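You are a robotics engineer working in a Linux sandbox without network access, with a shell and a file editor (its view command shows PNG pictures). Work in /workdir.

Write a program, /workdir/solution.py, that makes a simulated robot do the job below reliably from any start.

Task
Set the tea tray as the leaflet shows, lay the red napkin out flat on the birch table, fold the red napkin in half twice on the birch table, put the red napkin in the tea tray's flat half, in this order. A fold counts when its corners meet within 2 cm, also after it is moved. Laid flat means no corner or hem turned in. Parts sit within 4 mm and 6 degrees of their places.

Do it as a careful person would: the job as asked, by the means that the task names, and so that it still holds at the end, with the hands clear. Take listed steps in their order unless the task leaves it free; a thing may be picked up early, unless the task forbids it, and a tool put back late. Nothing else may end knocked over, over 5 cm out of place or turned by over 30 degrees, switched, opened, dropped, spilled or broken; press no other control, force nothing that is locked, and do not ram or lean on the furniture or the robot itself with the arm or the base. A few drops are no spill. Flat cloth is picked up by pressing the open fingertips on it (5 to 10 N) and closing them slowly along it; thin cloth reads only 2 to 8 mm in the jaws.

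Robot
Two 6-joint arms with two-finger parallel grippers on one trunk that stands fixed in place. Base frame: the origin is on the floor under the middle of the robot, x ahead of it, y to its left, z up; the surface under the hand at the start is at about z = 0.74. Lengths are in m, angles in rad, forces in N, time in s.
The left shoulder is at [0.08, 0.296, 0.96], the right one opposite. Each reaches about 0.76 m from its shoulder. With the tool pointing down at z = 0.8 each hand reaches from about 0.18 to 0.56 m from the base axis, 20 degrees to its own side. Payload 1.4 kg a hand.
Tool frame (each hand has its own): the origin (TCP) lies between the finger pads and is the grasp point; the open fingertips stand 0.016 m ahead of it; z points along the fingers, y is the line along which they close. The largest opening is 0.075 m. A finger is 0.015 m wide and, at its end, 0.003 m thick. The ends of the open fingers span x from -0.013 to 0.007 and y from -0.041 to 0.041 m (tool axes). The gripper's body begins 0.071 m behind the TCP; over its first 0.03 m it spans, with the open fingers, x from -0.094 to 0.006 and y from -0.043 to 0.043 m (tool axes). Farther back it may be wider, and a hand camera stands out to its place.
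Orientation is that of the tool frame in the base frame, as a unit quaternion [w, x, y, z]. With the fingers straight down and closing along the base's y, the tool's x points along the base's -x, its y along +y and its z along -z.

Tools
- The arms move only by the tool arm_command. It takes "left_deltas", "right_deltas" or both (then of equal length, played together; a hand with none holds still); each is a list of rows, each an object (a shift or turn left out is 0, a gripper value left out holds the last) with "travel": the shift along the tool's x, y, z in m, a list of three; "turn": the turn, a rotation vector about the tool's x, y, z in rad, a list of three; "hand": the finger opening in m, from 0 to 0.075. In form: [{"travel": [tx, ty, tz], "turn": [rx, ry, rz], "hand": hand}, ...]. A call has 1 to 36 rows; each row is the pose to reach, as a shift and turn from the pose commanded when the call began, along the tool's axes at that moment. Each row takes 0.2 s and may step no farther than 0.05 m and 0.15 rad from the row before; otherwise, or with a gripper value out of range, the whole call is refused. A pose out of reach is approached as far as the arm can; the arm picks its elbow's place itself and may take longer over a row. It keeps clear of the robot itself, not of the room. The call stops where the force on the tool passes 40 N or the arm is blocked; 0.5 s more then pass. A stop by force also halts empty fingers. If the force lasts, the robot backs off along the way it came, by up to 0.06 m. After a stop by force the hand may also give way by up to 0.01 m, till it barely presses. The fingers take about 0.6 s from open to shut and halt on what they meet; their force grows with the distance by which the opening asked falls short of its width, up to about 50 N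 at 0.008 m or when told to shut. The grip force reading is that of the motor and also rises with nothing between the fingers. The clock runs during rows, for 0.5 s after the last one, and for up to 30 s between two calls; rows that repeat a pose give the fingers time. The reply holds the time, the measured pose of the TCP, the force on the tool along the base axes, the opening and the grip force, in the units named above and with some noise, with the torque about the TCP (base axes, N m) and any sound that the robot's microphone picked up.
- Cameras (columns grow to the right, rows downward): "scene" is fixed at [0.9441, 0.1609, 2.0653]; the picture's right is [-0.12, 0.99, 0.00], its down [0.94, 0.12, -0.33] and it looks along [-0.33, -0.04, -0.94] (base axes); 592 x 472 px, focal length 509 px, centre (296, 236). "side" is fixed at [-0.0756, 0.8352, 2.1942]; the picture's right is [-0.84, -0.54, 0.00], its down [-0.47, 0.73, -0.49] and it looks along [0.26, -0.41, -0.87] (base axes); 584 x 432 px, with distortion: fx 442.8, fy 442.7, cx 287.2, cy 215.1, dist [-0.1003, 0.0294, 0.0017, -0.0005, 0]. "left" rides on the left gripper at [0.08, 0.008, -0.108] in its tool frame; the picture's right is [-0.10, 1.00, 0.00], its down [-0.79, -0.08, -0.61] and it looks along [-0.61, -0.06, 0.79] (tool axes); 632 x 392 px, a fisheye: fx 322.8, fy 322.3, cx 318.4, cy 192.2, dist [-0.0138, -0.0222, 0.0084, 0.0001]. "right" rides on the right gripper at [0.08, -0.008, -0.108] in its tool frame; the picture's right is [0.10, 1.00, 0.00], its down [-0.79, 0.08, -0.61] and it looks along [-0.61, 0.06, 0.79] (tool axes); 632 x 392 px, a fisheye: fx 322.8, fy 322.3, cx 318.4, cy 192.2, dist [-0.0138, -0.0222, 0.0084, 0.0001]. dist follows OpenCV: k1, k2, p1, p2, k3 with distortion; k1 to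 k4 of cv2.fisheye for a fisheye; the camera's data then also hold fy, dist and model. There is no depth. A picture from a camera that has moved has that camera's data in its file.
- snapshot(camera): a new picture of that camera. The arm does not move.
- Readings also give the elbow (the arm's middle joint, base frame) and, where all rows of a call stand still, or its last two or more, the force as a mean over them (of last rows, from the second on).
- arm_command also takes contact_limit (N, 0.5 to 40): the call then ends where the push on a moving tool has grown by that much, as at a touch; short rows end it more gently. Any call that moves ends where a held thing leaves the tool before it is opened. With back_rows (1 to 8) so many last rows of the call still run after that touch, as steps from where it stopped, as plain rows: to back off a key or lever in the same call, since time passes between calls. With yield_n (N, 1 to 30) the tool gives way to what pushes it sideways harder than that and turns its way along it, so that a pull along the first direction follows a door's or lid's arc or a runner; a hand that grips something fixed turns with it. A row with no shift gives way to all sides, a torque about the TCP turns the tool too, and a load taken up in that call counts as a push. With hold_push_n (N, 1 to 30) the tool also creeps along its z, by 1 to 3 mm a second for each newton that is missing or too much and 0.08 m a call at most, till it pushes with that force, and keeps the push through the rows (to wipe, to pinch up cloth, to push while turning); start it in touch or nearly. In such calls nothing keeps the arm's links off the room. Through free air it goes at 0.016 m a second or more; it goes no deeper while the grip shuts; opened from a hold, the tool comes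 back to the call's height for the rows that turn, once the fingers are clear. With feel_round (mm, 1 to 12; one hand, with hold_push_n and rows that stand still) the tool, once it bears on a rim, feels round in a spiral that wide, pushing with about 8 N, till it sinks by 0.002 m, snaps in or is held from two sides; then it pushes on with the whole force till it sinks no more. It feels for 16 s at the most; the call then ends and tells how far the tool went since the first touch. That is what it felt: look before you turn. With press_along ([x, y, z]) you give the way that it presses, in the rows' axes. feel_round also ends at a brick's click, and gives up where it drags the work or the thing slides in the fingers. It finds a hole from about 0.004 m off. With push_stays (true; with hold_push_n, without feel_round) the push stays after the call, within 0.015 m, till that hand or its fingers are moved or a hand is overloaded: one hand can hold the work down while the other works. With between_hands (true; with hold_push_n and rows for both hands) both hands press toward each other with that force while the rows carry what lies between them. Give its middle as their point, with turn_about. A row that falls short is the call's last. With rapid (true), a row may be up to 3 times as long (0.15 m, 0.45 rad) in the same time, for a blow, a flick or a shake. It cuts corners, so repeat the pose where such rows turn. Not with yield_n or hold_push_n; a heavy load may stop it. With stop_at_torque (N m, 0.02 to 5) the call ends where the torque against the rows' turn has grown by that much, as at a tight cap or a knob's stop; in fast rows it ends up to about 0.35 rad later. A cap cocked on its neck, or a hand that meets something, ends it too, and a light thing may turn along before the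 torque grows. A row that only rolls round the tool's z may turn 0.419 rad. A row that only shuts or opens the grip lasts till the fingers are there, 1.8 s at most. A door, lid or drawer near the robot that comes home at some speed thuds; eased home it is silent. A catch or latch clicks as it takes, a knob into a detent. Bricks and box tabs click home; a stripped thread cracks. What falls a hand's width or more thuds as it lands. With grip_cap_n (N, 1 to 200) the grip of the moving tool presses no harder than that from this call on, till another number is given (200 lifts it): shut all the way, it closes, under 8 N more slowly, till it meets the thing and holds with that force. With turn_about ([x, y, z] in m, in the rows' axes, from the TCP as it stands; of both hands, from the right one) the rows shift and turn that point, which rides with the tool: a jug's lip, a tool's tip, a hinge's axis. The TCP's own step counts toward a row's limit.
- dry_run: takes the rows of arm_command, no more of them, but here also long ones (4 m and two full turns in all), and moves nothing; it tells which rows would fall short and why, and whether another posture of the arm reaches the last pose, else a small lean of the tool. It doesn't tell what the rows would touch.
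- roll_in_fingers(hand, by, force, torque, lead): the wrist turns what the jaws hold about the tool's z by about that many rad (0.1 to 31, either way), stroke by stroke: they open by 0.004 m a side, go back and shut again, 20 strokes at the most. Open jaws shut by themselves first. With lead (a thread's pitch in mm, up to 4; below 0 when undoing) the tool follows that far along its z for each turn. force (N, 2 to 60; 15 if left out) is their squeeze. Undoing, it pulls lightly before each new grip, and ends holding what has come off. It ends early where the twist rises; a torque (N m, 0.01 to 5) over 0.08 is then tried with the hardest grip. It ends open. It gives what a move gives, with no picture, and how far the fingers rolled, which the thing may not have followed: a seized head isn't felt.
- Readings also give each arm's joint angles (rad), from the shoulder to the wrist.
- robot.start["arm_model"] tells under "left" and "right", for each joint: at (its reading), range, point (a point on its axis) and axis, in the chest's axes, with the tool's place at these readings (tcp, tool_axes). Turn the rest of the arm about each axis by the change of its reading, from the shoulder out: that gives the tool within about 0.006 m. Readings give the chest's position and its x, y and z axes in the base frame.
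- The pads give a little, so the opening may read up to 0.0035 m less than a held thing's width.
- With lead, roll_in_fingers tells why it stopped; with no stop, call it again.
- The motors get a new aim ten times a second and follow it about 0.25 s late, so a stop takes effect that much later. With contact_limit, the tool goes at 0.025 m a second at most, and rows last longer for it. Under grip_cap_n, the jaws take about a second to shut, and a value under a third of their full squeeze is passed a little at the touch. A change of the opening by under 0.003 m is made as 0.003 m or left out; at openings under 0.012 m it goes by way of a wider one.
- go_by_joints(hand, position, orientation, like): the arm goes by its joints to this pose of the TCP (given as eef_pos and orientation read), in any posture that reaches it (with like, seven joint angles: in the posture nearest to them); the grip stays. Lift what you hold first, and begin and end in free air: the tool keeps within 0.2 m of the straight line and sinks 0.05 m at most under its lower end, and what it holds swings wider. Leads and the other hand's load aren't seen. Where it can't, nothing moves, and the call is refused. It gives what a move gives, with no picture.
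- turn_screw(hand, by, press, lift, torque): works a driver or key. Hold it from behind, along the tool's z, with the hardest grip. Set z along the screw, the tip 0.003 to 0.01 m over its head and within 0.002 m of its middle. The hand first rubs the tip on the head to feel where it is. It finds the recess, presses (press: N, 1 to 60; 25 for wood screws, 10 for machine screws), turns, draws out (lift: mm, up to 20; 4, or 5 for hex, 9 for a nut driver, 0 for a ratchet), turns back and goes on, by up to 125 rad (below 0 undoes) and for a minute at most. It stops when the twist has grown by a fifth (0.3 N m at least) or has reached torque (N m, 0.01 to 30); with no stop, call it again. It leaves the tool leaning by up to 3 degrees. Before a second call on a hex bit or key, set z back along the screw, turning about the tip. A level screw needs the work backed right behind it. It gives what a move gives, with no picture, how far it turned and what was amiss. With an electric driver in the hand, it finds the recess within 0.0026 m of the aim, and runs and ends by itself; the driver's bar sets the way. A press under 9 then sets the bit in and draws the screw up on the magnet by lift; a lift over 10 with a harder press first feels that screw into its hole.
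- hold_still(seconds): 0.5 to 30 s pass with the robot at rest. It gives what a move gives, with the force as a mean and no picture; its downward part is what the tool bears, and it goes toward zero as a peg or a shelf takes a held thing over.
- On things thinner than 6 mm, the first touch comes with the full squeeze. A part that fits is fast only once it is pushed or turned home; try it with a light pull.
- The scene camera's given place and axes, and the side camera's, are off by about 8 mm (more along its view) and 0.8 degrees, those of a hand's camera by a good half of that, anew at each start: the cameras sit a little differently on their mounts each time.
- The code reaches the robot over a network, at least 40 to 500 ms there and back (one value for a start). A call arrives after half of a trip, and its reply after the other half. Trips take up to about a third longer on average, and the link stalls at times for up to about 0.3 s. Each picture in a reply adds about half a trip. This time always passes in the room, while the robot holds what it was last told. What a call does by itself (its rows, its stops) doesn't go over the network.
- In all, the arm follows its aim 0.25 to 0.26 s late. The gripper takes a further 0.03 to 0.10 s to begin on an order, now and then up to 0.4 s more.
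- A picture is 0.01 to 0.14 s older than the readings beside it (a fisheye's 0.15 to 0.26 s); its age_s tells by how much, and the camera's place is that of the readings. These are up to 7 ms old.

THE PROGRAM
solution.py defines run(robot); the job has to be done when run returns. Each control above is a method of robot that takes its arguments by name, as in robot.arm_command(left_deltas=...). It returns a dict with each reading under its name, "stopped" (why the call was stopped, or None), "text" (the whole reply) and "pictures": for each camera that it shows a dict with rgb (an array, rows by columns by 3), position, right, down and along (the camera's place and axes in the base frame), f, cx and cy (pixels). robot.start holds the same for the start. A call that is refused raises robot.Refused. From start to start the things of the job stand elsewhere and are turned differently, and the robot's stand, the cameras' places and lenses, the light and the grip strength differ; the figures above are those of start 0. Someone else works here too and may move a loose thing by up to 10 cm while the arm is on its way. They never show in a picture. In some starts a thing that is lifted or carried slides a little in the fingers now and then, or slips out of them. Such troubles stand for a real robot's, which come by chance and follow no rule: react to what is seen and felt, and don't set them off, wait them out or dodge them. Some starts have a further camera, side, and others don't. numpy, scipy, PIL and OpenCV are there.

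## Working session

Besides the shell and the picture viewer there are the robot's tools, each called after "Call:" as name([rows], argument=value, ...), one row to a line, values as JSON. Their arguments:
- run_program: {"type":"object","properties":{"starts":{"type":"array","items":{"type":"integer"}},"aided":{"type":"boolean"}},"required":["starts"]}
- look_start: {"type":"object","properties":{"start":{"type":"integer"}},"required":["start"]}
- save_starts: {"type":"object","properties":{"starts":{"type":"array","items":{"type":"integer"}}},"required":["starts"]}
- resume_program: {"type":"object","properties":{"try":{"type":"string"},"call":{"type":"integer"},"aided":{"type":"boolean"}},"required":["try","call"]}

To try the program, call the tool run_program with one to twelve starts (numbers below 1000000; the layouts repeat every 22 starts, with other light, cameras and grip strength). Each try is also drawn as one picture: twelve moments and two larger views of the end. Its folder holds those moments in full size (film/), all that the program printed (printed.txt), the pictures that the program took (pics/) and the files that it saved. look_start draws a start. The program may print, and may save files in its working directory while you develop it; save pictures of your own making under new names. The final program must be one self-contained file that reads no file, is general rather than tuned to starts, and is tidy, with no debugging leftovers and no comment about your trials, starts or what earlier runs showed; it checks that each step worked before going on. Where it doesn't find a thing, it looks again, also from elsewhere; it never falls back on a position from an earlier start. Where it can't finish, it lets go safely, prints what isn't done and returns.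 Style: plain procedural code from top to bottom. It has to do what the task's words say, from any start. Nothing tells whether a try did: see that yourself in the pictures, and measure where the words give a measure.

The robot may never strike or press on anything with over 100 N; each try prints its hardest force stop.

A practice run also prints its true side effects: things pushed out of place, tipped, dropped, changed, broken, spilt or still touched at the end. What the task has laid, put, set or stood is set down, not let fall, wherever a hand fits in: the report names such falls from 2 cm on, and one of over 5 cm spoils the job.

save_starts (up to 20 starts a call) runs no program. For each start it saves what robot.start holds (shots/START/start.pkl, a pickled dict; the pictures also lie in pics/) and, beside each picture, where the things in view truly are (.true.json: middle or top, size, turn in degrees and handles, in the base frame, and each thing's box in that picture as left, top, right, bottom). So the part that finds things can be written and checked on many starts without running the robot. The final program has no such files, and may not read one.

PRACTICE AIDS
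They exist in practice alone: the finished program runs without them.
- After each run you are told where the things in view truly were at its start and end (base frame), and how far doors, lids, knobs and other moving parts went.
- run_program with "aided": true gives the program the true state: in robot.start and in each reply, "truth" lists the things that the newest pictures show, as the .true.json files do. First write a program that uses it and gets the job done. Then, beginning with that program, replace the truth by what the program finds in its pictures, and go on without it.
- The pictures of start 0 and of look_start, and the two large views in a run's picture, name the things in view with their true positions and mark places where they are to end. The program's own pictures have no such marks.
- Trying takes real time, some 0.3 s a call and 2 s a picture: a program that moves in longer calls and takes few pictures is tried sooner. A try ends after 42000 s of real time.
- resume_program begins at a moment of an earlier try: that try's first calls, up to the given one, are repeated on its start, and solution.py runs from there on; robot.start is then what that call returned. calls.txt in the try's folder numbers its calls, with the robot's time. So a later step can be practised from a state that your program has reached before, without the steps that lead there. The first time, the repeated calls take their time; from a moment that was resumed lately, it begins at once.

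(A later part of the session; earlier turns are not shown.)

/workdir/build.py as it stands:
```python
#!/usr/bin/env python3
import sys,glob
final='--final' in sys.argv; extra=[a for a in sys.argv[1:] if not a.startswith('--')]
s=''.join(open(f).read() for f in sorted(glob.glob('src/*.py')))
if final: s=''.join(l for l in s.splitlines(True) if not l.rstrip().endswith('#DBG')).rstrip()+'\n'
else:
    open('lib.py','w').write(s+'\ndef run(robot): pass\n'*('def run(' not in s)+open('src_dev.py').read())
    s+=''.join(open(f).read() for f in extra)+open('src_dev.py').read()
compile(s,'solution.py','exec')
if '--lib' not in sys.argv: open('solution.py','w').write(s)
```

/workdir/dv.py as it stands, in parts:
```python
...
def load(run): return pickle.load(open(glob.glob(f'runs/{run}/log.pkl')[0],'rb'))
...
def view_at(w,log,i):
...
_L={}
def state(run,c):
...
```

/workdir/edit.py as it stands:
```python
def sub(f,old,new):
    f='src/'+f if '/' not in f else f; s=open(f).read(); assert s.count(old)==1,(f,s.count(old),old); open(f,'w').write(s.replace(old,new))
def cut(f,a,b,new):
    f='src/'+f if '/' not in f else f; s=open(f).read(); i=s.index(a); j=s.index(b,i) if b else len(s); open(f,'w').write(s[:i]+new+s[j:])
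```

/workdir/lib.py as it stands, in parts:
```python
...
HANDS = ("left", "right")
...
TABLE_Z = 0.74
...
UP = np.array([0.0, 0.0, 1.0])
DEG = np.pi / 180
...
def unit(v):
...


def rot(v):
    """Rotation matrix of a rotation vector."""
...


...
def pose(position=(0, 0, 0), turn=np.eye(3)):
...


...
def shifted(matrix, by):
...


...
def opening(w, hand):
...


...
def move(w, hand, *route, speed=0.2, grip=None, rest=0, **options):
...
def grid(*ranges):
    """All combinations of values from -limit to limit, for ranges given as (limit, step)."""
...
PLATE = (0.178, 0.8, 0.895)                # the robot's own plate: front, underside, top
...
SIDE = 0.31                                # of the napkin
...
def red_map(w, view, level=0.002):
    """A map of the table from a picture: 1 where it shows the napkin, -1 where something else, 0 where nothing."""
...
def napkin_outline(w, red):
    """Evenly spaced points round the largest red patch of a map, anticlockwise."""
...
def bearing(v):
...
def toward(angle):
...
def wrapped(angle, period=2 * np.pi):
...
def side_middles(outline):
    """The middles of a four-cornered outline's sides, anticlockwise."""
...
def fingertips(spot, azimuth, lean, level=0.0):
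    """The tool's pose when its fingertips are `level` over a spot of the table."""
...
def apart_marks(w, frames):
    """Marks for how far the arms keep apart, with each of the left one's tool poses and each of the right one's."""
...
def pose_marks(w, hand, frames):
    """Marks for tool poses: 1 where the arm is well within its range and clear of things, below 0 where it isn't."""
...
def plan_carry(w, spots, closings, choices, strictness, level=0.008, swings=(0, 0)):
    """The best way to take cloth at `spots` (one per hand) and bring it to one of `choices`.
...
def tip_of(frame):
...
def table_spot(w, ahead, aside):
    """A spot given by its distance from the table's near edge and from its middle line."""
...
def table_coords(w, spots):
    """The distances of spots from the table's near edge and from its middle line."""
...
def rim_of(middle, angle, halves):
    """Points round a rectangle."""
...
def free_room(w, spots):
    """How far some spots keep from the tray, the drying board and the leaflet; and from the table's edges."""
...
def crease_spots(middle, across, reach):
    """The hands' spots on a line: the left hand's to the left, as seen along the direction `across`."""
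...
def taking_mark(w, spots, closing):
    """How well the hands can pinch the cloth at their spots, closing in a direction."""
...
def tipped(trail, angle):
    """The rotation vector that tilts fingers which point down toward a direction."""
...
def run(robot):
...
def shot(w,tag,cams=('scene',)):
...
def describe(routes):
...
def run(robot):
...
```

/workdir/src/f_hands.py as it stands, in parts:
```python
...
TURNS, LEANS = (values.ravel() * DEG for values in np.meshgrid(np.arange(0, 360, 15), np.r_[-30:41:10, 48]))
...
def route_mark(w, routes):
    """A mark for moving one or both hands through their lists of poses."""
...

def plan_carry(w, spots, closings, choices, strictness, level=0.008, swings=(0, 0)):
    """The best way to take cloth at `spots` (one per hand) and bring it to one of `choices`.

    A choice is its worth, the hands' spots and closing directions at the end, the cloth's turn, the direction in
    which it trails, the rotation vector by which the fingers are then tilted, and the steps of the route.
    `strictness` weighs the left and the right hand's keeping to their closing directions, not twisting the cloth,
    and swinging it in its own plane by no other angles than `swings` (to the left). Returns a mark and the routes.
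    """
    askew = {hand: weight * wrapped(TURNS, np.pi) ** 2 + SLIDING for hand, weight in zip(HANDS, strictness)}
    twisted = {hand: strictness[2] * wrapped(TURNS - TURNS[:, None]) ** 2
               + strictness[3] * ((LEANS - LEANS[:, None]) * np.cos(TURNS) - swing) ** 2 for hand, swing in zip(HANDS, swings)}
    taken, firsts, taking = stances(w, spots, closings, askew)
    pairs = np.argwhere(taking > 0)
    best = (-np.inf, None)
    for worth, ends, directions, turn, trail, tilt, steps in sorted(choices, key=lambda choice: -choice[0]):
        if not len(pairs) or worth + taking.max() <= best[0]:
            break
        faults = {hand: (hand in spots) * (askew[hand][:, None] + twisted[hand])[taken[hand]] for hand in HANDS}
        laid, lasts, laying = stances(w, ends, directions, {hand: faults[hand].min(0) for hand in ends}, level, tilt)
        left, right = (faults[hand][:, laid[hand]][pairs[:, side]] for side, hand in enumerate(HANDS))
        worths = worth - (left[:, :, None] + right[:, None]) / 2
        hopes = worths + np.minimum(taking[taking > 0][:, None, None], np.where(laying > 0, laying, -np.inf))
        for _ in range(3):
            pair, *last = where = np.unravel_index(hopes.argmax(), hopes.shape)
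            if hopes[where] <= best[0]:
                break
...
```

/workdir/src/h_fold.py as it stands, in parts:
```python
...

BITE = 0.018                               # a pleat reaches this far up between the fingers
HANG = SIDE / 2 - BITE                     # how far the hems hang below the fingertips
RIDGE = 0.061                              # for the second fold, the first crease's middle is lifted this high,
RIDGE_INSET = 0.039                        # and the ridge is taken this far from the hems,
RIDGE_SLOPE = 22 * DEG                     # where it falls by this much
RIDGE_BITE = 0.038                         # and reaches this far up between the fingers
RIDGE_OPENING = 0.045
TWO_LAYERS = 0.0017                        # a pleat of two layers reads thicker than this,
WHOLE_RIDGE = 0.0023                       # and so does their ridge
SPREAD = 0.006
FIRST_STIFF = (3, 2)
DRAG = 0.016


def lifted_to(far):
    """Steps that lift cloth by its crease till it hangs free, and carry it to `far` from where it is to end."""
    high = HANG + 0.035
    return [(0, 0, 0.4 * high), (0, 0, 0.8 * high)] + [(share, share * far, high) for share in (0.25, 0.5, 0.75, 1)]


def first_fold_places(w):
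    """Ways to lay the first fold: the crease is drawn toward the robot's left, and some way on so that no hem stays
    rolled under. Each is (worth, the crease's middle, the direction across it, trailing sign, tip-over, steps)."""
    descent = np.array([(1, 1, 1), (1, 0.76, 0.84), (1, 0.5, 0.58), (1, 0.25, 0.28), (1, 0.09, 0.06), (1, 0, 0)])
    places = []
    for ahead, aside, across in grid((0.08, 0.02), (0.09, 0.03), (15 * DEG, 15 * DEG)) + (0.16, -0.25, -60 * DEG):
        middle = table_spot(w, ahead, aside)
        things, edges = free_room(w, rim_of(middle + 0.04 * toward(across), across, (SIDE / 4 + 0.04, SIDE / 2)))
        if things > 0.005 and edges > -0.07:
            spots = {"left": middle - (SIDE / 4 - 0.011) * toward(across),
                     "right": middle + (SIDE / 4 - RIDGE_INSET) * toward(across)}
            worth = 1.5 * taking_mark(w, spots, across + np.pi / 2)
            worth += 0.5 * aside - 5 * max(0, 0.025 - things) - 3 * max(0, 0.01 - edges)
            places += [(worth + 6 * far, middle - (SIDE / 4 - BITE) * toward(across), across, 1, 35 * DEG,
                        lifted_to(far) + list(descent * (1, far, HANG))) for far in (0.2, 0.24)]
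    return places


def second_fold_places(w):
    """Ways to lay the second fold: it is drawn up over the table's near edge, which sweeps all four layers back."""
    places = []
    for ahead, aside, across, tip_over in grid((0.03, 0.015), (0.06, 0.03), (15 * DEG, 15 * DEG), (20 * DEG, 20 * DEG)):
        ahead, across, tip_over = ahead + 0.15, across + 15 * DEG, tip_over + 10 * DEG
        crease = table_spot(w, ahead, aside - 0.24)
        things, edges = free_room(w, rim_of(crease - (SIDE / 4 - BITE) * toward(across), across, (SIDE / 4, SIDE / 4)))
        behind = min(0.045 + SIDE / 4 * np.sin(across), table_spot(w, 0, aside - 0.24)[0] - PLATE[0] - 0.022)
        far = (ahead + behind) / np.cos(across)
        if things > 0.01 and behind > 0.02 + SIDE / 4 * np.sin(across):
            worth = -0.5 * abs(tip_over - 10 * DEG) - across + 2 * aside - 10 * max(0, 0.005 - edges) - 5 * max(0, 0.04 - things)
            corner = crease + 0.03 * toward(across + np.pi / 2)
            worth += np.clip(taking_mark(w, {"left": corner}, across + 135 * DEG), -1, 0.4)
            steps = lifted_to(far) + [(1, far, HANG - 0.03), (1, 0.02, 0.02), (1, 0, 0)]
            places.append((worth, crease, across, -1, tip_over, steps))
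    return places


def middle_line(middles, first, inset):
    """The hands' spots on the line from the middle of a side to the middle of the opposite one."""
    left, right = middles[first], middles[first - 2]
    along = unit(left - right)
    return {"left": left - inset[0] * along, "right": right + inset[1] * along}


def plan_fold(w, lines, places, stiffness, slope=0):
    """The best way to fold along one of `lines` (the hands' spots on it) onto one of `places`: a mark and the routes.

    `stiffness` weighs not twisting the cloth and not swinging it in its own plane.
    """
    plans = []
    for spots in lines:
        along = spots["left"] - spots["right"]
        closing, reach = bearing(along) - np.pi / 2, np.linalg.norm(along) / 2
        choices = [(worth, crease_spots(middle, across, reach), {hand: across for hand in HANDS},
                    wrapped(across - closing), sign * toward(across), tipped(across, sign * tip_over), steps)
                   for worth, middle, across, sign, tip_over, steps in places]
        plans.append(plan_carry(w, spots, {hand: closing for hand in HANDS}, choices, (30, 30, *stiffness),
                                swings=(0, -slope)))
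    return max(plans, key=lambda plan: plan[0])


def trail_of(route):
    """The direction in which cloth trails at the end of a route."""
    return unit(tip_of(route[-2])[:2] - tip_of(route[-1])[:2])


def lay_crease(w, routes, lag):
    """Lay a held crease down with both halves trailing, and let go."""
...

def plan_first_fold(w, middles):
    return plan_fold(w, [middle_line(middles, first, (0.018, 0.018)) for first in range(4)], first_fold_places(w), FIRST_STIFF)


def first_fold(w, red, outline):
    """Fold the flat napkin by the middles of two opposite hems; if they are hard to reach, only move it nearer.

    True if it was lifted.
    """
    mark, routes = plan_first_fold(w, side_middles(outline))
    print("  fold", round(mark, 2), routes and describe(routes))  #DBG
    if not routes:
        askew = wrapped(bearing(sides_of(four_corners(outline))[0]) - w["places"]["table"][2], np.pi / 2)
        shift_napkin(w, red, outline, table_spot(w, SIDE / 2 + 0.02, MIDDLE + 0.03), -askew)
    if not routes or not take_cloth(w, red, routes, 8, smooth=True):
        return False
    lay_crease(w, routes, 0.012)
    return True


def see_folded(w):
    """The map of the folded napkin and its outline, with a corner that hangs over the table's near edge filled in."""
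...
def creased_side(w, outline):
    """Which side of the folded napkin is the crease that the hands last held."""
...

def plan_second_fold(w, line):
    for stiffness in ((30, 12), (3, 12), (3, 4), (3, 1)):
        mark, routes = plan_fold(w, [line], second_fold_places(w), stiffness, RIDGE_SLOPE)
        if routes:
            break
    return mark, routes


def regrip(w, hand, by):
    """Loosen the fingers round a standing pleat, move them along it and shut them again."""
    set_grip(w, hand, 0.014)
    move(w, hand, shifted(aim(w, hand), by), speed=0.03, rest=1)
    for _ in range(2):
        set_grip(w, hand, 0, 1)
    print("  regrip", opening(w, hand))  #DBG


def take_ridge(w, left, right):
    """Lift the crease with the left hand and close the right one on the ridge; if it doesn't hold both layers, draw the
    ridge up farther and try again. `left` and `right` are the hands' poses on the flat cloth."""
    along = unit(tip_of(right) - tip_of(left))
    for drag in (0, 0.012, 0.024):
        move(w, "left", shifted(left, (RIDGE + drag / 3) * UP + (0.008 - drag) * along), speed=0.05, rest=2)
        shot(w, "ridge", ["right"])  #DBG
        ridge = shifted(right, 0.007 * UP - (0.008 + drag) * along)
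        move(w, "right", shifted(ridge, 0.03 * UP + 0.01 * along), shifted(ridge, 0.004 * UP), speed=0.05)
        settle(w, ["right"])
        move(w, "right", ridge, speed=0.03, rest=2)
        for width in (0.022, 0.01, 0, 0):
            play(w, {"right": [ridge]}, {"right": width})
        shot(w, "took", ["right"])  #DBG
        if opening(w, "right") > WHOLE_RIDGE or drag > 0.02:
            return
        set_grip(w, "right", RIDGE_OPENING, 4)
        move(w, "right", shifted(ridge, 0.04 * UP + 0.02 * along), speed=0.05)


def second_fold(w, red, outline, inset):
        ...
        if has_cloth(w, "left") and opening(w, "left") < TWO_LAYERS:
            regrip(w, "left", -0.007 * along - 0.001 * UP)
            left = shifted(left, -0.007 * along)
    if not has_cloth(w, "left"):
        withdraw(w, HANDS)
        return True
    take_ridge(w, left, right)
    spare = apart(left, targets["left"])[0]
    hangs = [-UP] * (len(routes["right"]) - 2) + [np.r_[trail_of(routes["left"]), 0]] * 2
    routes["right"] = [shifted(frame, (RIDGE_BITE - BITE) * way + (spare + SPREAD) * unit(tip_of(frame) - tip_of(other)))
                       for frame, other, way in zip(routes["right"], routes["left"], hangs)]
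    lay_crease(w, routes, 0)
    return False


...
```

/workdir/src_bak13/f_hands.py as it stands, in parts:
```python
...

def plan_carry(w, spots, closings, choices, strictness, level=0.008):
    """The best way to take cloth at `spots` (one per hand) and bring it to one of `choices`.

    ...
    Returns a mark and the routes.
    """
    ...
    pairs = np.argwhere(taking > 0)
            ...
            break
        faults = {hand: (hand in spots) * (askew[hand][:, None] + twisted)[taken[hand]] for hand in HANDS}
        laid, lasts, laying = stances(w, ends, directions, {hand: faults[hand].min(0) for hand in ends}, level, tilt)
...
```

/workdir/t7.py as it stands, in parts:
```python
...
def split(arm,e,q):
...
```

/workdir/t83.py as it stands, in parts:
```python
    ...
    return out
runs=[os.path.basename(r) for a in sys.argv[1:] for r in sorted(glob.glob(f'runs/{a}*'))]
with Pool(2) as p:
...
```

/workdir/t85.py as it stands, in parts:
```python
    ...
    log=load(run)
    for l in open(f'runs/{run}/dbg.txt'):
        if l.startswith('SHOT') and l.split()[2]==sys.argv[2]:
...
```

```bash
cd /workdir && cat > /tmp/e.py <<'E'
from edit import *
f='src/h_fold.py'
cut(f,'def plan_fold(','def trail_of(','''def plan_fold(w, lines, places, stiffnesses, slope=0):
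    """The best way to fold along one of `lines` (the hands' spots on it) onto one of `places`: a mark and the routes.

    Each of `stiffnesses` weighs not twisting the cloth and not swinging it in its own plane; the first that leaves a
    way is taken. The right hand takes a crease that falls by `slope`.
    """
    for stiffness in stiffnesses:
        plans = []
        for spots in lines:
            along = spots["left"] - spots["right"]
            closing, reach = bearing(along) - np.pi / 2, np.linalg.norm(along) / 2
            choices = [(worth, crease_spots(middle, across, reach), {hand: across for hand in HANDS},
                        wrapped(across - closing), sign * toward(across), tipped(across, sign * tip_over), steps)
                       for worth, middle, across, sign, tip_over, steps in places]
            plans.append(plan_carry(w, spots, {hand: closing for hand in HANDS}, choices, (30, 30, *stiffness),
                                    swings=(0, -slope)))
        mark, routes = max(plans, key=lambda plan: plan[0])
        if routes:
            break
    return mark, routes


''')
sub(f,'first_fold_places(w), FIRST_STIFF)','first_fold_places(w),\n                     ((12, 2), (3, 2)))')
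sub(f,'FIRST_STIFF = (3, 2)\n','')
cut(f,'def plan_second_fold(','def regrip(','''def plan_second_fold(w, line):
    return plan_fold(w, [line], second_fold_places(w), ((30, 60), (30, 12), (3, 12), (3, 4), (3, 1)), RIDGE_SLOPE)


''')
sub(f,'RIDGE_SLOPE = 22 * DEG ','RIDGE_SLOPE = 19 * DEG ')
E
PYTHONPATH=. python3 /tmp/e.py; ./build.py --lib >/dev/null
cat > t89.py <<'E'
# t89.py RUNS : replan fold 2 on logged states
from dv import *
import sys,dv,lib,os
from multiprocessing import Pool
def f(run):
    log=load(run); S=[(int(l.split()[1]),l.split()[2]) for l in open(f'runs/{run}/dbg.txt') if l.startswith('SHOT')]
    cs=[c for c,t in S if t=='fold1']
    if not cs: return
    w=state(run,cs[0]); v=view_at(w,log,cs[0]); red=red_map(w,v); lib.see_napkin=lambda w:(red,napkin_outline(w,red)); o=lib.see_folded(w)[1]
    line=middle_line(side_middles(o),creased_side(w,o),(.011,RIDGE_INSET)); m,R=plan_second_fold(w,line); dv._L.clear()
    return f"{run[9:]} {np.round(w['places']['table'][:2],2)} C{np.round(table_coords(w,line['left']),2)} {m:.2f} "+(str(describe(R)).replace(' ','').replace("'",'')+str(np.round(table_coords(w,tip_of(R['left'][-1])[:2]),2)) if R else '')
runs=[os.path.basename(r) for a in sys.argv[1].split(',') for r in sorted(glob.glob(f'runs/{a}*'))]
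with Pool(2) as p:
    for o in p.imap(f,runs):
        if o: print(o,flush=True)
E
timeout 550 python3 t89.py 114,113
```

```text
287 [0.73 0.13] C[ 0.12 -0.13] 0.10 {l:[(-58,40),(-90,41)],r:[(-238,40),(90,22)]}[ 0.15 -0.13]
288 [0.63 0.18] C[ 0.18 -0.3 ] -0.28 {l:[(-56,40),(-90,55)],r:[(-56,30),(-90,36)]}[ 0.15 -0.23]
289 [0.64 0.11] C[ 0.17 -0.23] 0.16 {l:[(-76,40),(-90,48)],r:[(-256,48),(90,41)]}[ 0.15 -0.19]
290 [0.74 0.12] C[ 0.09 -0.14] -0.07 {l:[(-60,30),(-90,31)],r:[(-240,48),(90,31)]}[ 0.12 -0.13]
291 [0.73 0.12] C[ 0.13 -0.17] 0.45 {l:[(-56,40),(-90,49)],r:[(-236,30),(90,22)]}[ 0.14 -0.13]
292 [0.73 0.16] C[ 0.14 -0.17] 0.44 {l:[(-57,40),(-90,49)],r:[(-237,30),(90,22)]}[ 0.14 -0.16]
294 [0.68 0.06] C[ 0.11 -0.18] 0.18 {l:[(-44,40),(-90,49)],r:[(-44,30),(-90,22)]}[ 0.12 -0.14]
295 [0.64 0.18] C[ 0.17 -0.3 ] -0.26 {l:[(-61,48),(-90,55)],r:[(-241,30),(-269,28)]}[ 0.15 -0.19]
296 [0.64 0.22] C[ 0.13 -0.22] -0.18 {l:[(-44,48),(-90,55)],r:[(-224,30),(-269,29)]}[ 0.15 -0.22]
298 [0.68 0.12] C[ 0.14 -0.27] -0.38 {l:[(-45,48),(-73,47)],r:[(-45,20),(-90,36)]}[ 0.15 -0.16]
300 [0.67 0.23] C[ 0.18 -0.22] 0.28 {l:[(-62,40),(-90,41)],r:[(-242,40),(90,22)]}[ 0.15 -0.16]
247 [0.73 0.12] C[ 0.12 -0.18] 0.15 {l:[(-56,40),(-90,41)],r:[(-236,40),(90,22)]}[ 0.14 -0.13]
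251 [0.64 0.18] C[ 0.16 -0.3 ] -0.26 {l:[(-60,48),(-90,55)],r:[(-240,30),(-269,29)]}[ 0.14 -0.16]
253 [0.74 0.11] C[ 0.05 -0.22] 0.07 {l:[(-39,40),(-90,49)],r:[(-39,30),(-90,22)]}[ 0.12 -0.13]
257 [0.64 0.12] C[ 0.16 -0.14] 0.04 {l:[(-58,40),(-90,48)],r:[(-238,40),(-269,33)]}[ 0.18 -0.16]
259 [0.63 0.17] C[ 0.19 -0.29] -0.15 {l:[(-60,48),(-90,55)],r:[(-240,30),(90,31)]}[ 0.15 -0.19]
260 [0.63 0.12] C[ 0.15 -0.27] 0.09 {l:[(-60,40),(-90,48)],r:[(-60,30),(-90,36)]}[ 0.17 -0.19]
262 [0.67 0.12] C[ 0.11 -0.24] 0.32 {l:[(-43,40),(-90,41)],r:[(-43,30),(-90,22)]}[ 0.17 -0.16]
263 [0.68 0.17] C[ 0.17 -0.14] 0.55 {l:[(-57,40),(-90,49)],r:[(-237,30),(90,22)]}[ 0.14 -0.16]
264 [0.63 0.17] C[ 0.17 -0.29] -0.19 {l:[(-61,48),(-90,55)],r:[(-241,30),(90,31)]}[ 0.15 -0.16]
277 [0.68 0.12] C[ 0.11 -0.19] 0.23 {l:[(-42,40),(-90,41)],r:[(-42,30),(-90,22)]}[ 0.15 -0.16]
```

```bash
cd /workdir && cat > t90.py <<'E'
from dv import *
import sys,dv,lib
for run in ('114_start291','114_start295'):
    log=load(run); S=[(int(l.split()[1]),l.split()[2]) for l in open(f'runs/{run}/dbg.txt') if l.startswith('SHOT')]
    c=[c for c,t in S if t=='fold1'][0]; w=state(run,c); print(run,w['places']['table'])
    for ahead,aside in ((.15,-.18),(.15,-.24),(.12,-.3)):
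      for tip in (-10,10,30):
        mid=table_spot(w,ahead,aside); sp=crease_spots(mid,0,.0555); roll=tipped(0,-tip*DEG)
        def fr(h,az,lean): return pose(np.r_[sp[h],TABLE_Z+.008],rot(roll))@fingertips((0,0),az*DEG,lean*DEG,-TABLE_Z)
        Ls=[fr('left',-90,l) for l in (30,40,48)]; Rs=[fr('right',90,l) for l in (10,20,30)]+[fr('right',-90,-l) for l in (10,20,30)]
        M=apart_marks(w,{'left':Ls,'right':Rs})
        print(ahead,aside,'tip',tip,'L',np.round(pose_marks(w,'left',np.array(Ls)),1),'R',np.round(pose_marks(w,'right',np.array(Rs)),1),'apart40',np.round(M[1],1),'48',np.round(M[2],1))
E
python3 t90.py
```

```text
114_start291 [0.7323 0.1238 0.0009]
0.15 -0.18 tip -10 L [1. 1. 0.] R [1. 1. 1. 1. 1. 1.] apart40 [-0.3  0.6  1.5 -0.5  0.6  1.7] 48 [0.4 1.3 2.2 0.2 1.3 2.5]
0.15 -0.18 tip 10 L [ 0.9  1.  -0.4] R [1. 1. 1. 1. 1. 1.] apart40 [-0.3  0.6  1.5 -0.5  0.6  1.7] 48 [0.4 1.3 2.2 0.2 1.3 2.5]
0.15 -0.18 tip 30 L [-4.4 -2.7 -1.3] R [-3.5 -2.6 -1.6 -2.3 -1.9  0.1] apart40 [-0.3  0.6  1.5 -0.5  0.6  1.7] 48 [0.4 1.3 2.2 0.2 1.3 2.5]
0.15 -0.24 tip -10 L [1.  1.  0.5] R [1. 1. 1. 1. 1. 1.] apart40 [-0.3  0.6  1.5 -0.5  0.6  1.7] 48 [0.4 1.3 2.2 0.2 1.3 2.5]
0.15 -0.24 tip 10 L [-0.9  0.9  0.5] R [1. 1. 1. 1. 1. 1.] apart40 [-0.3  0.6  1.5 -0.5  0.6  1.7] 48 [0.4 1.3 2.2 0.2 1.3 2.5]
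0.15 -0.24 tip 30 L [-6.1 -4.  -2.3] R [-2.4 -2.2 -2.1 -2.5 -1.8 -0.5] apart40 [-0.3  0.6  1.5 -0.5  0.6  1.7] 48 [0.4 1.3 2.2 0.2 1.3 2.5]
0.12 -0.3 tip -10 L [1.  1.  0.5] R [1. 1. 1. 1. 1. 1.] apart40 [-0.3  0.6  1.5 -0.5  0.6  1.7] 48 [0.4 1.3 2.2 0.2 1.3 2.5]
0.12 -0.3 tip 10 L [-1.5  0.6  0.7] R [1. 1. 1. 1. 1. 1.] apart40 [-0.3  0.6  1.5 -0.5  0.6  1.7] 48 [0.4 1.3 2.2 0.2 1.3 2.5]
0.12 -0.3 tip 30 L [-6.3 -3.8 -1.8] R [-1.  -0.6 -0.3 -0.1  0.3  0.3] apart40 [-0.3  0.6  1.5 -0.5  0.6  1.7] 48 [0.4 1.3 2.2 0.2 1.3 2.5]
114_start295 [0.636  0.179  0.0123]
0.15 -0.18 tip -10 L [1. 1. 0.] R [ 1.   1.   1.  -0.4  0.1  0.5] apart40 [-0.3  0.6  1.5 -0.5  0.6  1.7] 48 [0.4 1.3 2.2 0.2 1.3 2.5]
0.15 -0.18 tip 10 L [ 1.   1.  -0.4] R [1.  1.  1.  0.1 0.4 0.7] apart40 [-0.3  0.6  1.5 -0.5  0.6  1.7] 48 [0.4 1.3 2.2 0.2 1.3 2.5]
0.15 -0.18 tip 30 L [ 1.   0.2 -0.4] R [-0.9  1.   1.   0.8  1.   0.3] apart40 [-0.3  0.6  1.5 -0.5  0.6  1.7] 48 [0.4 1.3 2.2 0.2 1.3 2.5]
0.15 -0.24 tip -10 L [1.  1.  0.5] R [1.  1.  1.  0.9 1.  1. ] apart40 [-0.3  0.6  1.5 -0.5  0.6  1.7] 48 [0.4 1.3 2.2 0.2 1.3 2.5]
0.15 -0.24 tip 10 L [1. 1. 1.] R [1. 1. 1. 1. 1. 1.] apart40 [-0.3  0.6  1.5 -0.5  0.6  1.7] 48 [0.4 1.3 2.2 0.2 1.3 2.5]
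0.15 -0.24 tip 30 L [1.  1.  0.4] R [0.4 1.  1.  1.  1.  0.3] apart40 [-0.3  0.6  1.5 -0.5  0.6  1.7] 48 [0.4 1.3 2.2 0.2 1.3 2.5]
0.12 -0.3 tip -10 L [1. 1. 1.] R [1. 1. 1. 1. 1. 1.] apart40 [-0.3  0.6  1.5 -0.5  0.6  1.7] 48 [0.4 1.3 2.2 0.2 1.3 2.5]
0.12 -0.3 tip 10 L [1. 1. 1.] R [1. 1. 1. 1. 1. 1.] apart40 [-0.3  0.6  1.5 -0.5  0.6  1.7] 48 [0.4 1.3 2.2 0.2 1.3 2.5]
0.12 -0.3 tip 30 L [1.  1.  0.4] R [1.  1.  1.  1.  1.  0.3] apart40 [-0.3  0.6  1.5 -0.5  0.6  1.7] 48 [0.4 1.3 2.2 0.2 1.3 2.5]
```

```bash
cd /workdir && python3 t80.py 112 6 0.8 fold2; cp v/a.png v/b.png; python3 t65.py 114_start287,114_start289,114_start291,114_start300 fold2 2 5 0.75
```

```text
(no output)
```

View /workdir/v/b.png

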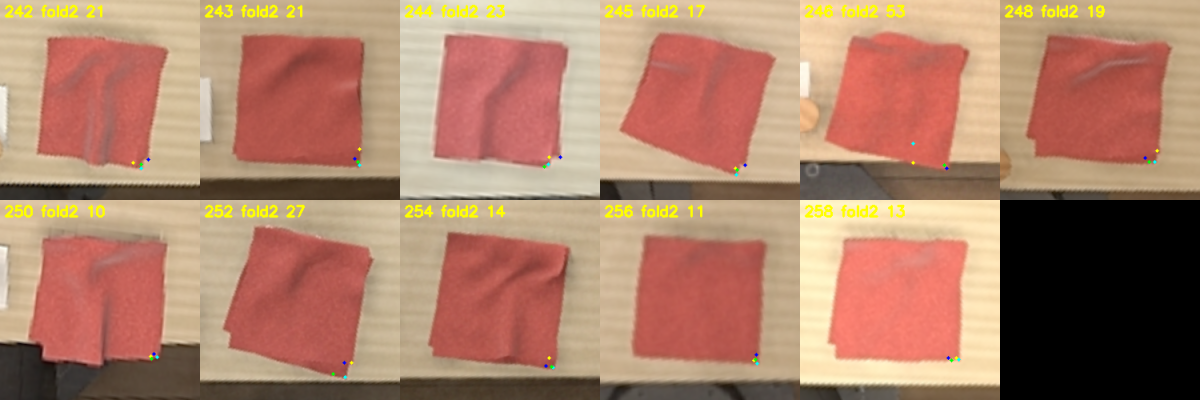

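View /workdir/v/a.png

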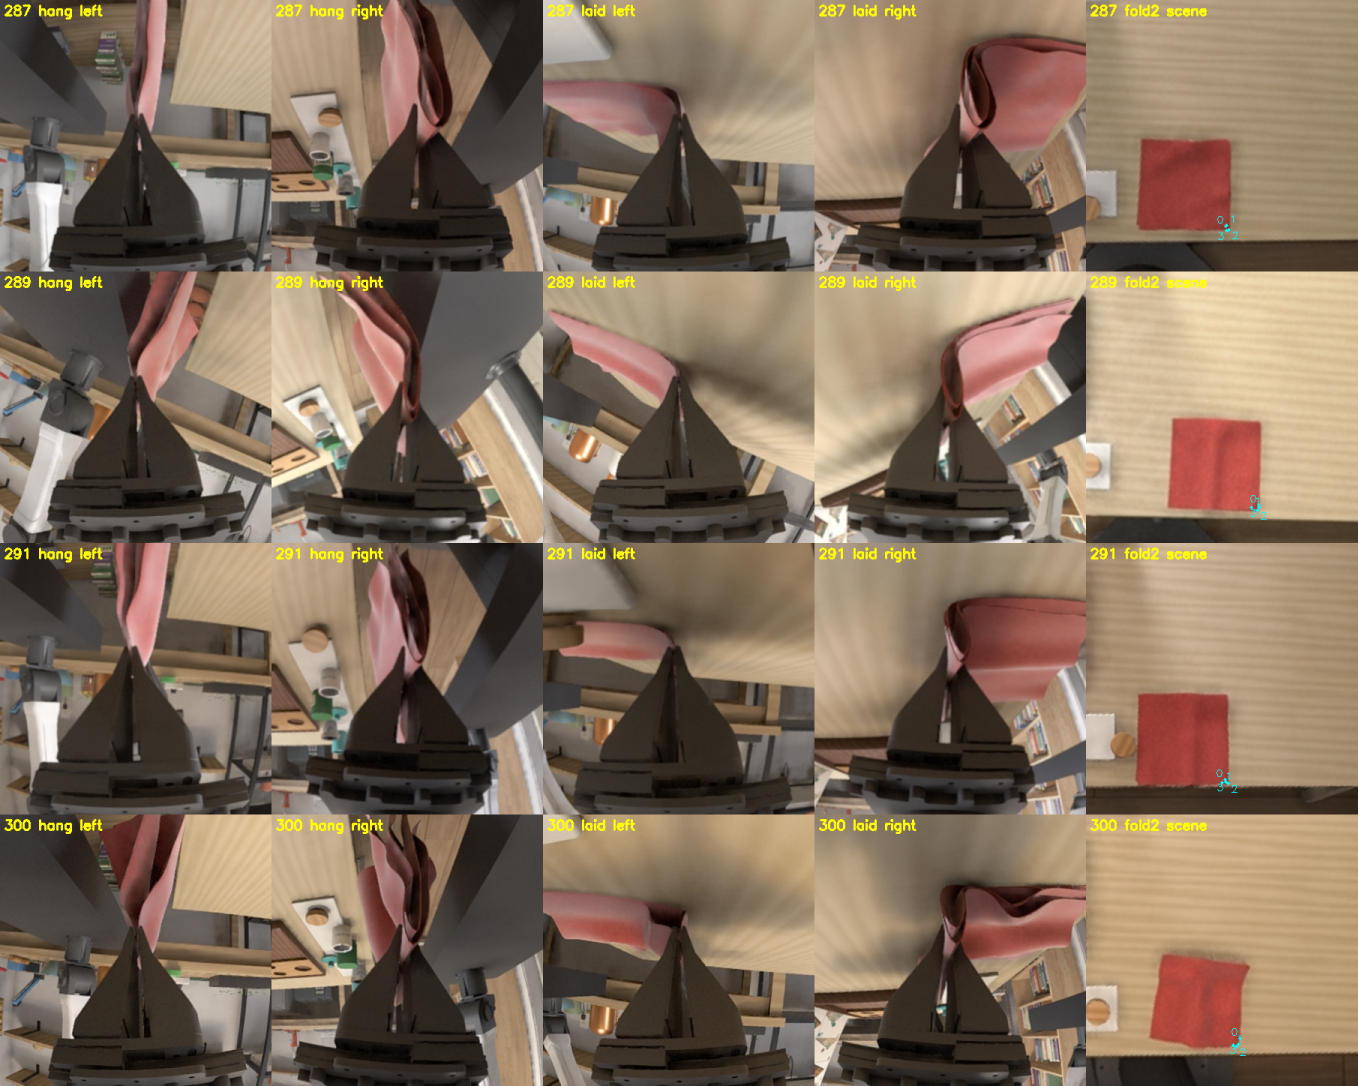

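```bash
cd /workdir && cp -r src src_bak16 && sed -n 1,75p src/a_base.py && grep -n "def clearance" -A22 src/d_parts.py && grep -n "def plate_clearance" -B3 -A8 src/*.py | cut -d- -f3- 
```

```text
"""Set the tea tray, lay the napkin flat, fold it twice and put it in the tray.

Poses are 4 x 4 matrices in the base frame; lengths are in metres and angles in radians.
The dict `w` holds all that the program knows about the robot and the room.
"""
import cv2
import numpy as np
from scipy.optimize import least_squares
from scipy.spatial.distance import cdist
from scipy.spatial.transform import Rotation

HANDS = ("left", "right")
JOINTS = [0, 1, 3, 4, 5, 6]            # the readings list a seventh joint, which is rigid
TABLE_Z = 0.74
OPEN = 0.075
TIP = 0.016                            # the fingertips stand this far ahead of the TCP
UP = np.array([0.0, 0.0, 1.0])
DEG = np.pi / 180


# ---------------------------------------------------------------- geometry

def unit(v):
    v = np.asarray(v, float)
    return v / np.maximum(np.linalg.norm(v, axis=-1, keepdims=True), 1e-12)


def rot(v):
    """Rotation matrix of a rotation vector."""
    x, y, z = v
    angle = np.sqrt(x * x + y * y + z * z) + 1e-12
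    k = np.array([[0, -z, y], [z, 0, -x], [-y, x, 0]]) / angle
    return np.eye(3) + np.sin(angle) * k + (1 - np.cos(angle)) * k @ k


def rotvec(matrix):
    return Rotation.from_matrix(matrix).as_rotvec()


def pose(position=(0, 0, 0), turn=np.eye(3)):
    matrix = np.eye(4)
    matrix[:3, :3], matrix[:3, 3] = turn, position
    return matrix


def small_motion(x):
    return pose(x[:3], rot(x[3:6]))


def on_table(place):
    """Pose of a thing that lies on the table at (x, y, yaw)."""
    return pose((place[0], place[1], TABLE_Z), rot((0, 0, place[2])))


def inverse(matrix):
    return pose(-matrix[:3, :3].T @ matrix[:3, 3], matrix[:3, :3].T)


def apply(matrix, points):
    return np.asarray(points, float) @ matrix[:3, :3].T + matrix[:3, 3]


def shifted(matrix, by):
    return pose(matrix[:3, 3] + by, matrix[:3, :3])


def tool(azimuth, lean):
    """Tool axes: level fingers that point down, leaned by `lean` toward `azimuth`."""
    return rot((0, 0, azimuth)) @ rot((0, -lean, 0)) @ np.diag([-1.0, 1.0, -1.0])


def between(a, b, share):
    turn = rot(share * rotvec(b[:3, :3] @ a[:3, :3].T))
    return pose(a[:3, 3] + share * (b[:3, 3] - a[:3, 3]), turn @ a[:3, :3])

333:def clearance(w, points, but=()):
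334-    """How far a set of points, or each of many sets, keeps from the table and from what stands on it."""
335-    tray, board = (apply(inverse(on_table(w["places"][name])), points) for name in ("tray", "board"))
336-    gaps = [tray[..., 2],
337-            np.maximum(np.max(np.abs(board[..., :2]) - BOARD, -1), board[..., 2] - BOARD_TOP),
338-            np.maximum(np.max(np.abs(tray[..., :2]) - TRAY, -1), tray[..., 2] - TRAY_RIM)]
339-    for name, frame in w["parts"].items():
340-        if name not in but:
341-            x, y, z = np.moveaxis(apply(inverse(frame), points), -1, 0)
342-            gaps.append(np.maximum(np.hypot(x, y) - widest(name)[0], z - height(name)))
343-    return np.min(gaps, (0, -1))
344-
345-
346-def plate_clearance(points):
347-    x, _, z = np.moveaxis(points, -1, 0)
348-    return np.max([x - PLATE[0], PLATE[1] - z, z - PLATE[2]], 0).min(-1) - 0.005
349-
350-
351-def facing(frame, azimuth):
352-    """A round part's pose, turned about its own axis so that its x axis points toward `azimuth`."""
353-    side = unit(np.cross(frame[:3, 2], (np.cos(azimuth), np.sin(azimuth), 0)))
354-    return pose(frame[:3, 3], np.c_[np.cross(side, frame[:3, 2]), side, frame[:3, 2]])
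355-
    return np.min(gaps, (0, -1))


src/d_parts.py:346:def plate_clearance(points):
    x, _, z = np.moveaxis(points, -1, 0)
    return np.max([x - PLATE[0], PLATE[1] - z, z - PLATE[2]], 0).min(-1) - 0.005


def facing(frame, azimuth):
    """A round part's pose, turned about its own axis so that its x axis points toward `azimuth`."""
    side = unit(np.cross(frame[:3, 2], (np.cos(azimuth), np.sin(azimuth), 0)))
    return pose(frame[:3, 3], np.c_[np.cross(side, frame[:3, 2]), side, frame[:3, 2]])
```

```bash
cd /workdir && cat > /tmp/e.py <<'E'
from edit import *
f='src/h_fold.py'
cut(f,'BITE = 0.018 ','def lifted_to(','''BITE = 0.018                               # a pleat reaches this far up between the fingers
HANG = SIDE / 2 - BITE                     # how far the hems hang below the fingertips
RIDGE = 0.061                              # for the second fold, the first crease's middle is lifted this high
DRAG = 0.016                               # and drawn this far away from the hems;
RIDGE_INSET = 0.039                        # the ridge is taken this far from them,
RIDGE_OPENING = 0.045                      # from this opening,
RIDGE_SLOPE = 18 * DEG                     # where it falls by this much
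RIDGE_BITE = 0.038                         # and reaches this far up between the fingers
TWO_LAYERS = 0.0017                        # a pleat of two layers reads thicker than this,
WHOLE_RIDGE = (0.0023, 0.006)              # and their ridge between these
SPREAD = 0.006                             # the hands part by this much to keep the ridge taut


''')
sub(f,'''            spots = {"left": middle - (SIDE / 4 - 0.011) * toward(across),
                     "right": middle + (SIDE / 4 - RIDGE_INSET) * toward(across)}
            worth = 1.5 * taking_mark(w, spots, across + np.pi / 2)
''','''            line = {"left": middle - (SIDE / 4 - 0.011) * toward(across),
                    "right": middle + (SIDE / 4 - RIDGE_INSET) * toward(across)}
            worth = 1.5 * min(np.max(np.where(grips["marks"] > 0, grips["marks"], -1) - grips["faults"])
                              for grips in ridge_grips(w, line).values())
''')
sub(f,'across, 1, 35 * DEG,\n                        lifted_to(far)','across,\n                        lifted_to(far)')
sub(f,"the direction across it, trailing sign, tip-over, steps)","the direction across it, steps)")
cut(f,'def second_fold_places(','def middle_line(','''def crease_frame(middle, across, level=0.0, tip_over=0.0):
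    """The frame of a held crease: x across it, y along it to the left hand; `tip_over` points the fingers back."""
    return pose(np.r_[middle, TABLE_Z + level], rot(across * UP) @ rot((0, tip_over, 0)))


def frame_of(line):
    return crease_frame((line["left"] + line["right"]) / 2, bearing(line["left"] - line["right"]) - np.pi / 2)


def ridge_grips(w, line):
    """Each hand's ways to take the second crease, leaning away from the other hand: the poses that take it, their marks
    and faults, and the poses that hold it in the crease's frame. The right hand swings to bring the ridge level."""
    reach, grips = np.linalg.norm(line["left"] - line["right"]) / 2, {}
    for hand, side, shares, spread in (("left", 1, [0], 0), ("right", -1, [1, 0.5, 0], SPREAD)):
        ways = [(lean * DEG, share, flip) for lean in (30, 35, 40, 44, 48) for share in shares for flip in (1, -1)]
        taking, holding = (np.array([fingertips((0, side * (reach + held * spread)), -side * flip * np.pi / 2,
                                                flip * (lean - held * share * RIDGE_SLOPE), -TABLE_Z)
                                     for lean, share, flip in ways]) for held in (0, 1))
        taking = frame_of(line) @ taking
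        grips[hand] = {"taking": taking, "holding": holding, "marks": pose_marks(w, hand, taking),
                       "faults": np.array([0.5 * abs(lean - 40 * DEG) + shares[0] - share for lean, share, _ in ways])}
    return grips


def second_fold_ways(w, first):
    """Ways to carry the second crease from its `first` frame: it is drawn up over the table's near edge, which sweeps
    all four layers back. Each is a worth and the frames on the way."""
    ways, start = [], bearing(first[:2, 0])
    for ahead, aside, across in grid((0.03, 0.015), (0.06, 0.03), (15 * DEG, 15 * DEG)) + (0.15, -0.24, 15 * DEG):
        crease = table_spot(w, ahead, aside)
        things, edges = free_room(w, rim_of(crease - (SIDE / 4 - BITE) * toward(across), across, (SIDE / 4, SIDE / 4)))
        behind = min(0.045 + SIDE / 4 * np.sin(across), table_spot(w, 0, aside)[0] - PLATE[0] - 0.022)
        far = (ahead + behind) / np.cos(across)
        if things > 0.01 and behind > 0.02 + SIDE / 4 * np.sin(across):
            worth = 2 * aside - across - 10 * max(0, 0.005 - edges) - 5 * max(0, 0.04 - things)
            corner = crease + 0.03 * toward(across + np.pi / 2)
            worth += np.clip(taking_mark(w, {"left": corner}, across + 135 * DEG), -1, 0.4)
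            steps = lifted_to(far) + [(1, far, HANG - 0.03), (1, far / 2 + 0.01, HANG / 2), (1, 0.02, 0.028), (1, 0, 0.008)]
            for hanging, lying in np.array([(10, 10), (25, 10), (40, 10), (25, 25), (40, 25), (-5, -5)]) * DEG:
                frames = [crease_frame(first[:2, 3] + share * (crease - first[:2, 3]) - back * toward(across),
                                       start + share * wrapped(across - start), up,
                                       share * lying + back / far * (hanging - lying)) for share, back, up in steps]
                ways.append((worth - 0.5 * abs(lying - 10 * DEG) - 0.2 * abs(hanging - lying), np.array(frames)))
    return sorted(ways, key=lambda way: -way[0])


''')
cut(f,'def plan_fold(','def trail_of(','')
cut(f,'def plan_first_fold(','def first_fold(','''def plan_first_fold(w, middles):
    """The best way to fold the napkin by two of its hems' middles, twisting it only if need be: a mark and the routes."""
    places = first_fold_places(w)
    for stiffness in (12, 3):
        plans = []
        for spots in (middle_line(middles, first, (0.018, 0.018)) for first in range(4)):
            along = spots["left"] - spots["right"]
            closing, reach = bearing(along) - np.pi / 2, np.linalg.norm(along) / 2
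            choices = [(worth, crease_spots(middle, across, reach), {hand: across for hand in HANDS},
                        wrapped(across - closing), toward(across), tipped(across, 35 * DEG), steps)
                       for worth, middle, across, steps in places]
            plans.append(plan_carry(w, spots, {hand: closing for hand in HANDS}, choices, (30, 30, stiffness, 2)))
        mark, routes = max(plans, key=lambda plan: plan[0])
        if routes:
            break
    return mark, routes


''')
cut(f,'def plan_second_fold(','def regrip(','''def plan_second_fold(w, line):
    """The best way to take the second crease at the hands' spots and to lay it down: a mark and the routes."""
    grips, best = ridge_grips(w, line), (-np.inf, None)
    taking = apart_marks(w, {hand: grips[hand]["taking"] for hand in HANDS})
    taking = np.minimum(taking, apart_marks(w, {hand: frame_of(line) @ grips[hand]["holding"] for hand in HANDS}))
    faults = np.add.outer(*(grips[hand]["faults"] for hand in HANDS))
    for worth, frames in second_fold_ways(w, frame_of(line)):
        if worth + 0.5 <= best[0]:
            break
        poses = {hand: frames @ grips[hand]["holding"][:, None] for hand in HANDS}
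        poses["right"][:, :-2, 2, 3] -= RIDGE_BITE - BITE
        poses["right"][:, -2:, :2, 3] -= (RIDGE_BITE - BITE) * unit(frames[-1, :2, 0])
        marks = [np.minimum(pose_marks(w, hand, poses[hand].reshape(-1, 4, 4)).reshape(-1, len(frames)).min(1),
                            grips[hand]["marks"]) for hand in HANDS]
        marks = np.minimum(np.minimum.outer(*marks), taking)
        worths = worth + np.where(marks > 0, np.minimum(marks, 0.5), -np.inf) - faults
        picks = np.unravel_index(worths.argmax(), worths.shape)
        routes = {hand: [grips[hand]["taking"][pick], *poses[hand][pick]] for hand, pick in zip(HANDS, picks)}
        if worths.max() > best[0] and route_mark(w, routes) > 0:
            best = (worths.max(), routes)
    return best


''')
cut(f,'    for drag in (0, 0.012, 0.024):','        shot(w, "ridge"','''    for more in (0, 0.012, 0.024):
        drag = DRAG + more
        move(w, "left", shifted(left, (RIDGE + more / 3) * UP + (0.008 - drag) * along), speed=0.05, rest=2)
''')
sub(f,'if opening(w, "right") > WHOLE_RIDGE or drag > 0.02:','if WHOLE_RIDGE[0] < opening(w, "right") < WHOLE_RIDGE[1] or more > 0.02:')
cut(f,'    hangs = [-UP] *','    lay_crease(w, routes, 0)','''    routes["left"] = [shifted(frame, spare * unit(tip_of(frame) - tip_of(other))) for frame, other in zip(*routes.values())]
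''')
g='src/f_hands.py'
sub(g,'level=0.008, swings=(0, 0)):','level=0.008):')
sub(g,'''not twisting the cloth,
    and swinging it in its own plane by no other angles than `swings` (to the left). Returns a mark and the routes.''','''not twisting the cloth,
    and not swinging it in its own plane. Returns a mark and the routes.''')
sub(g,'''    twisted = {hand: strictness[2] * wrapped(TURNS - TURNS[:, None]) ** 2
               + strictness[3] * ((LEANS - LEANS[:, None]) * np.cos(TURNS) - swing) ** 2 for hand, swing in zip(HANDS, swings)}
''','''    twisted = (strictness[2] * wrapped(TURNS - TURNS[:, None]) ** 2
               + strictness[3] * ((LEANS - LEANS[:, None]) * np.cos(TURNS)) ** 2)
''')
sub(g,'twisted[hand])[taken','twisted)[taken')
E
PYTHONPATH=. python3 /tmp/e.py; ./build.py --lib >/dev/null; time timeout 550 python3 t89.py 114,113
```

```text
287 [0.73 0.13] C[ 0.12 -0.13] 0.10 {l:[(-58,40),(-90,41)],r:[(-238,35),(90,20)]}[ 0.15 -0.13]
288 [0.63 0.18] C[ 0.18 -0.3 ] -0.06 {l:[(-56,48),(-90,49)],r:[(-56,35),(-90,20)]}[ 0.18 -0.2 ]
289 [0.64 0.11] C[ 0.17 -0.23] 0.38 {l:[(-76,40),(-90,41)],r:[(-256,40),(90,24)]}[ 0.15 -0.16]
290 [0.74 0.12] C[ 0.09 -0.14] 0.01 {l:[(-60,30),(-90,31)],r:[(-240,48),(90,31)]}[ 0.12 -0.13]
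291 [0.73 0.12] C[ 0.13 -0.17] 0.30 {l:[(-56,44),(-90,45)],r:[(-236,35),(90,20)]}[ 0.14 -0.13]
292 [0.73 0.16] C[ 0.14 -0.17] 0.11 {l:[(-57,44),(-90,45)],r:[(-237,30),(90,16)]}[ 0.15 -0.16]
294 [0.68 0.06] C[ 0.11 -0.18] 0.10 {l:[(-44,48),(-90,49)],r:[(-44,35),(-90,20)]}[ 0.12 -0.14]
295 [0.64 0.18] C[ 0.17 -0.3 ] 0.21 {l:[(-61,44),(-90,45)],r:[(-61,35),(-90,20)]}[ 0.15 -0.16]
296 [0.64 0.22] C[ 0.13 -0.22] 0.14 {l:[(-44,44),(-90,45)],r:[(-44,35),(-90,20)]}[ 0.15 -0.22]
298 [0.68 0.12] C[ 0.14 -0.27] -inf 
300 [0.67 0.23] C[ 0.18 -0.22] -0.14 {l:[(-62,44),(-90,45)],r:[(-242,30),(90,16)]}[ 0.15 -0.16]
247 [0.73 0.12] C[ 0.12 -0.18] 0.31 {l:[(-56,44),(-90,45)],r:[(-236,35),(90,20)]}[ 0.14 -0.13]
251 [0.64 0.18] C[ 0.16 -0.3 ] 0.29 {l:[(-60,44),(-90,45)],r:[(-60,35),(-90,20)]}[ 0.15 -0.16]
253 [0.74 0.11] C[ 0.05 -0.22] -0.10 {l:[(-39,48),(-90,49)],r:[(-39,30),(-90,16)]}[ 0.12 -0.13]
257 [0.64 0.12] C[ 0.16 -0.14] 0.38 {l:[(-58,40),(-90,41)],r:[(-238,40),(90,24)]}[ 0.15 -0.16]
259 [0.63 0.17] C[ 0.19 -0.29] 0.24 {l:[(-60,44),(-90,45)],r:[(-60,35),(-90,20)]}[ 0.15 -0.19]
260 [0.63 0.12] C[ 0.15 -0.27] 0.24 {l:[(-60,44),(-90,45)],r:[(-60,35),(-90,20)]}[ 0.15 -0.19]
262 [0.67 0.12] C[ 0.11 -0.24] 0.14 {l:[(-43,48),(-90,49)],r:[(-43,30),(-90,16)]}[ 0.14 -0.16]
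263 [0.68 0.17] C[ 0.17 -0.14] -0.09 {l:[(-57,44),(-90,45)],r:[(-237,30),(90,16)]}[ 0.15 -0.16]
264 [0.63 0.17] C[ 0.17 -0.29] 0.28 {l:[(-61,44),(-90,45)],r:[(-61,35),(-90,20)]}[ 0.15 -0.16]
277 [0.68 0.12] C[ 0.11 -0.19] 0.13 {l:[(-42,48),(-90,49)],r:[(-42,30),(-90,16)]}[ 0.15 -0.16]
real	0m10.757s
user	0m15.987s
sys	0m2.806s
```

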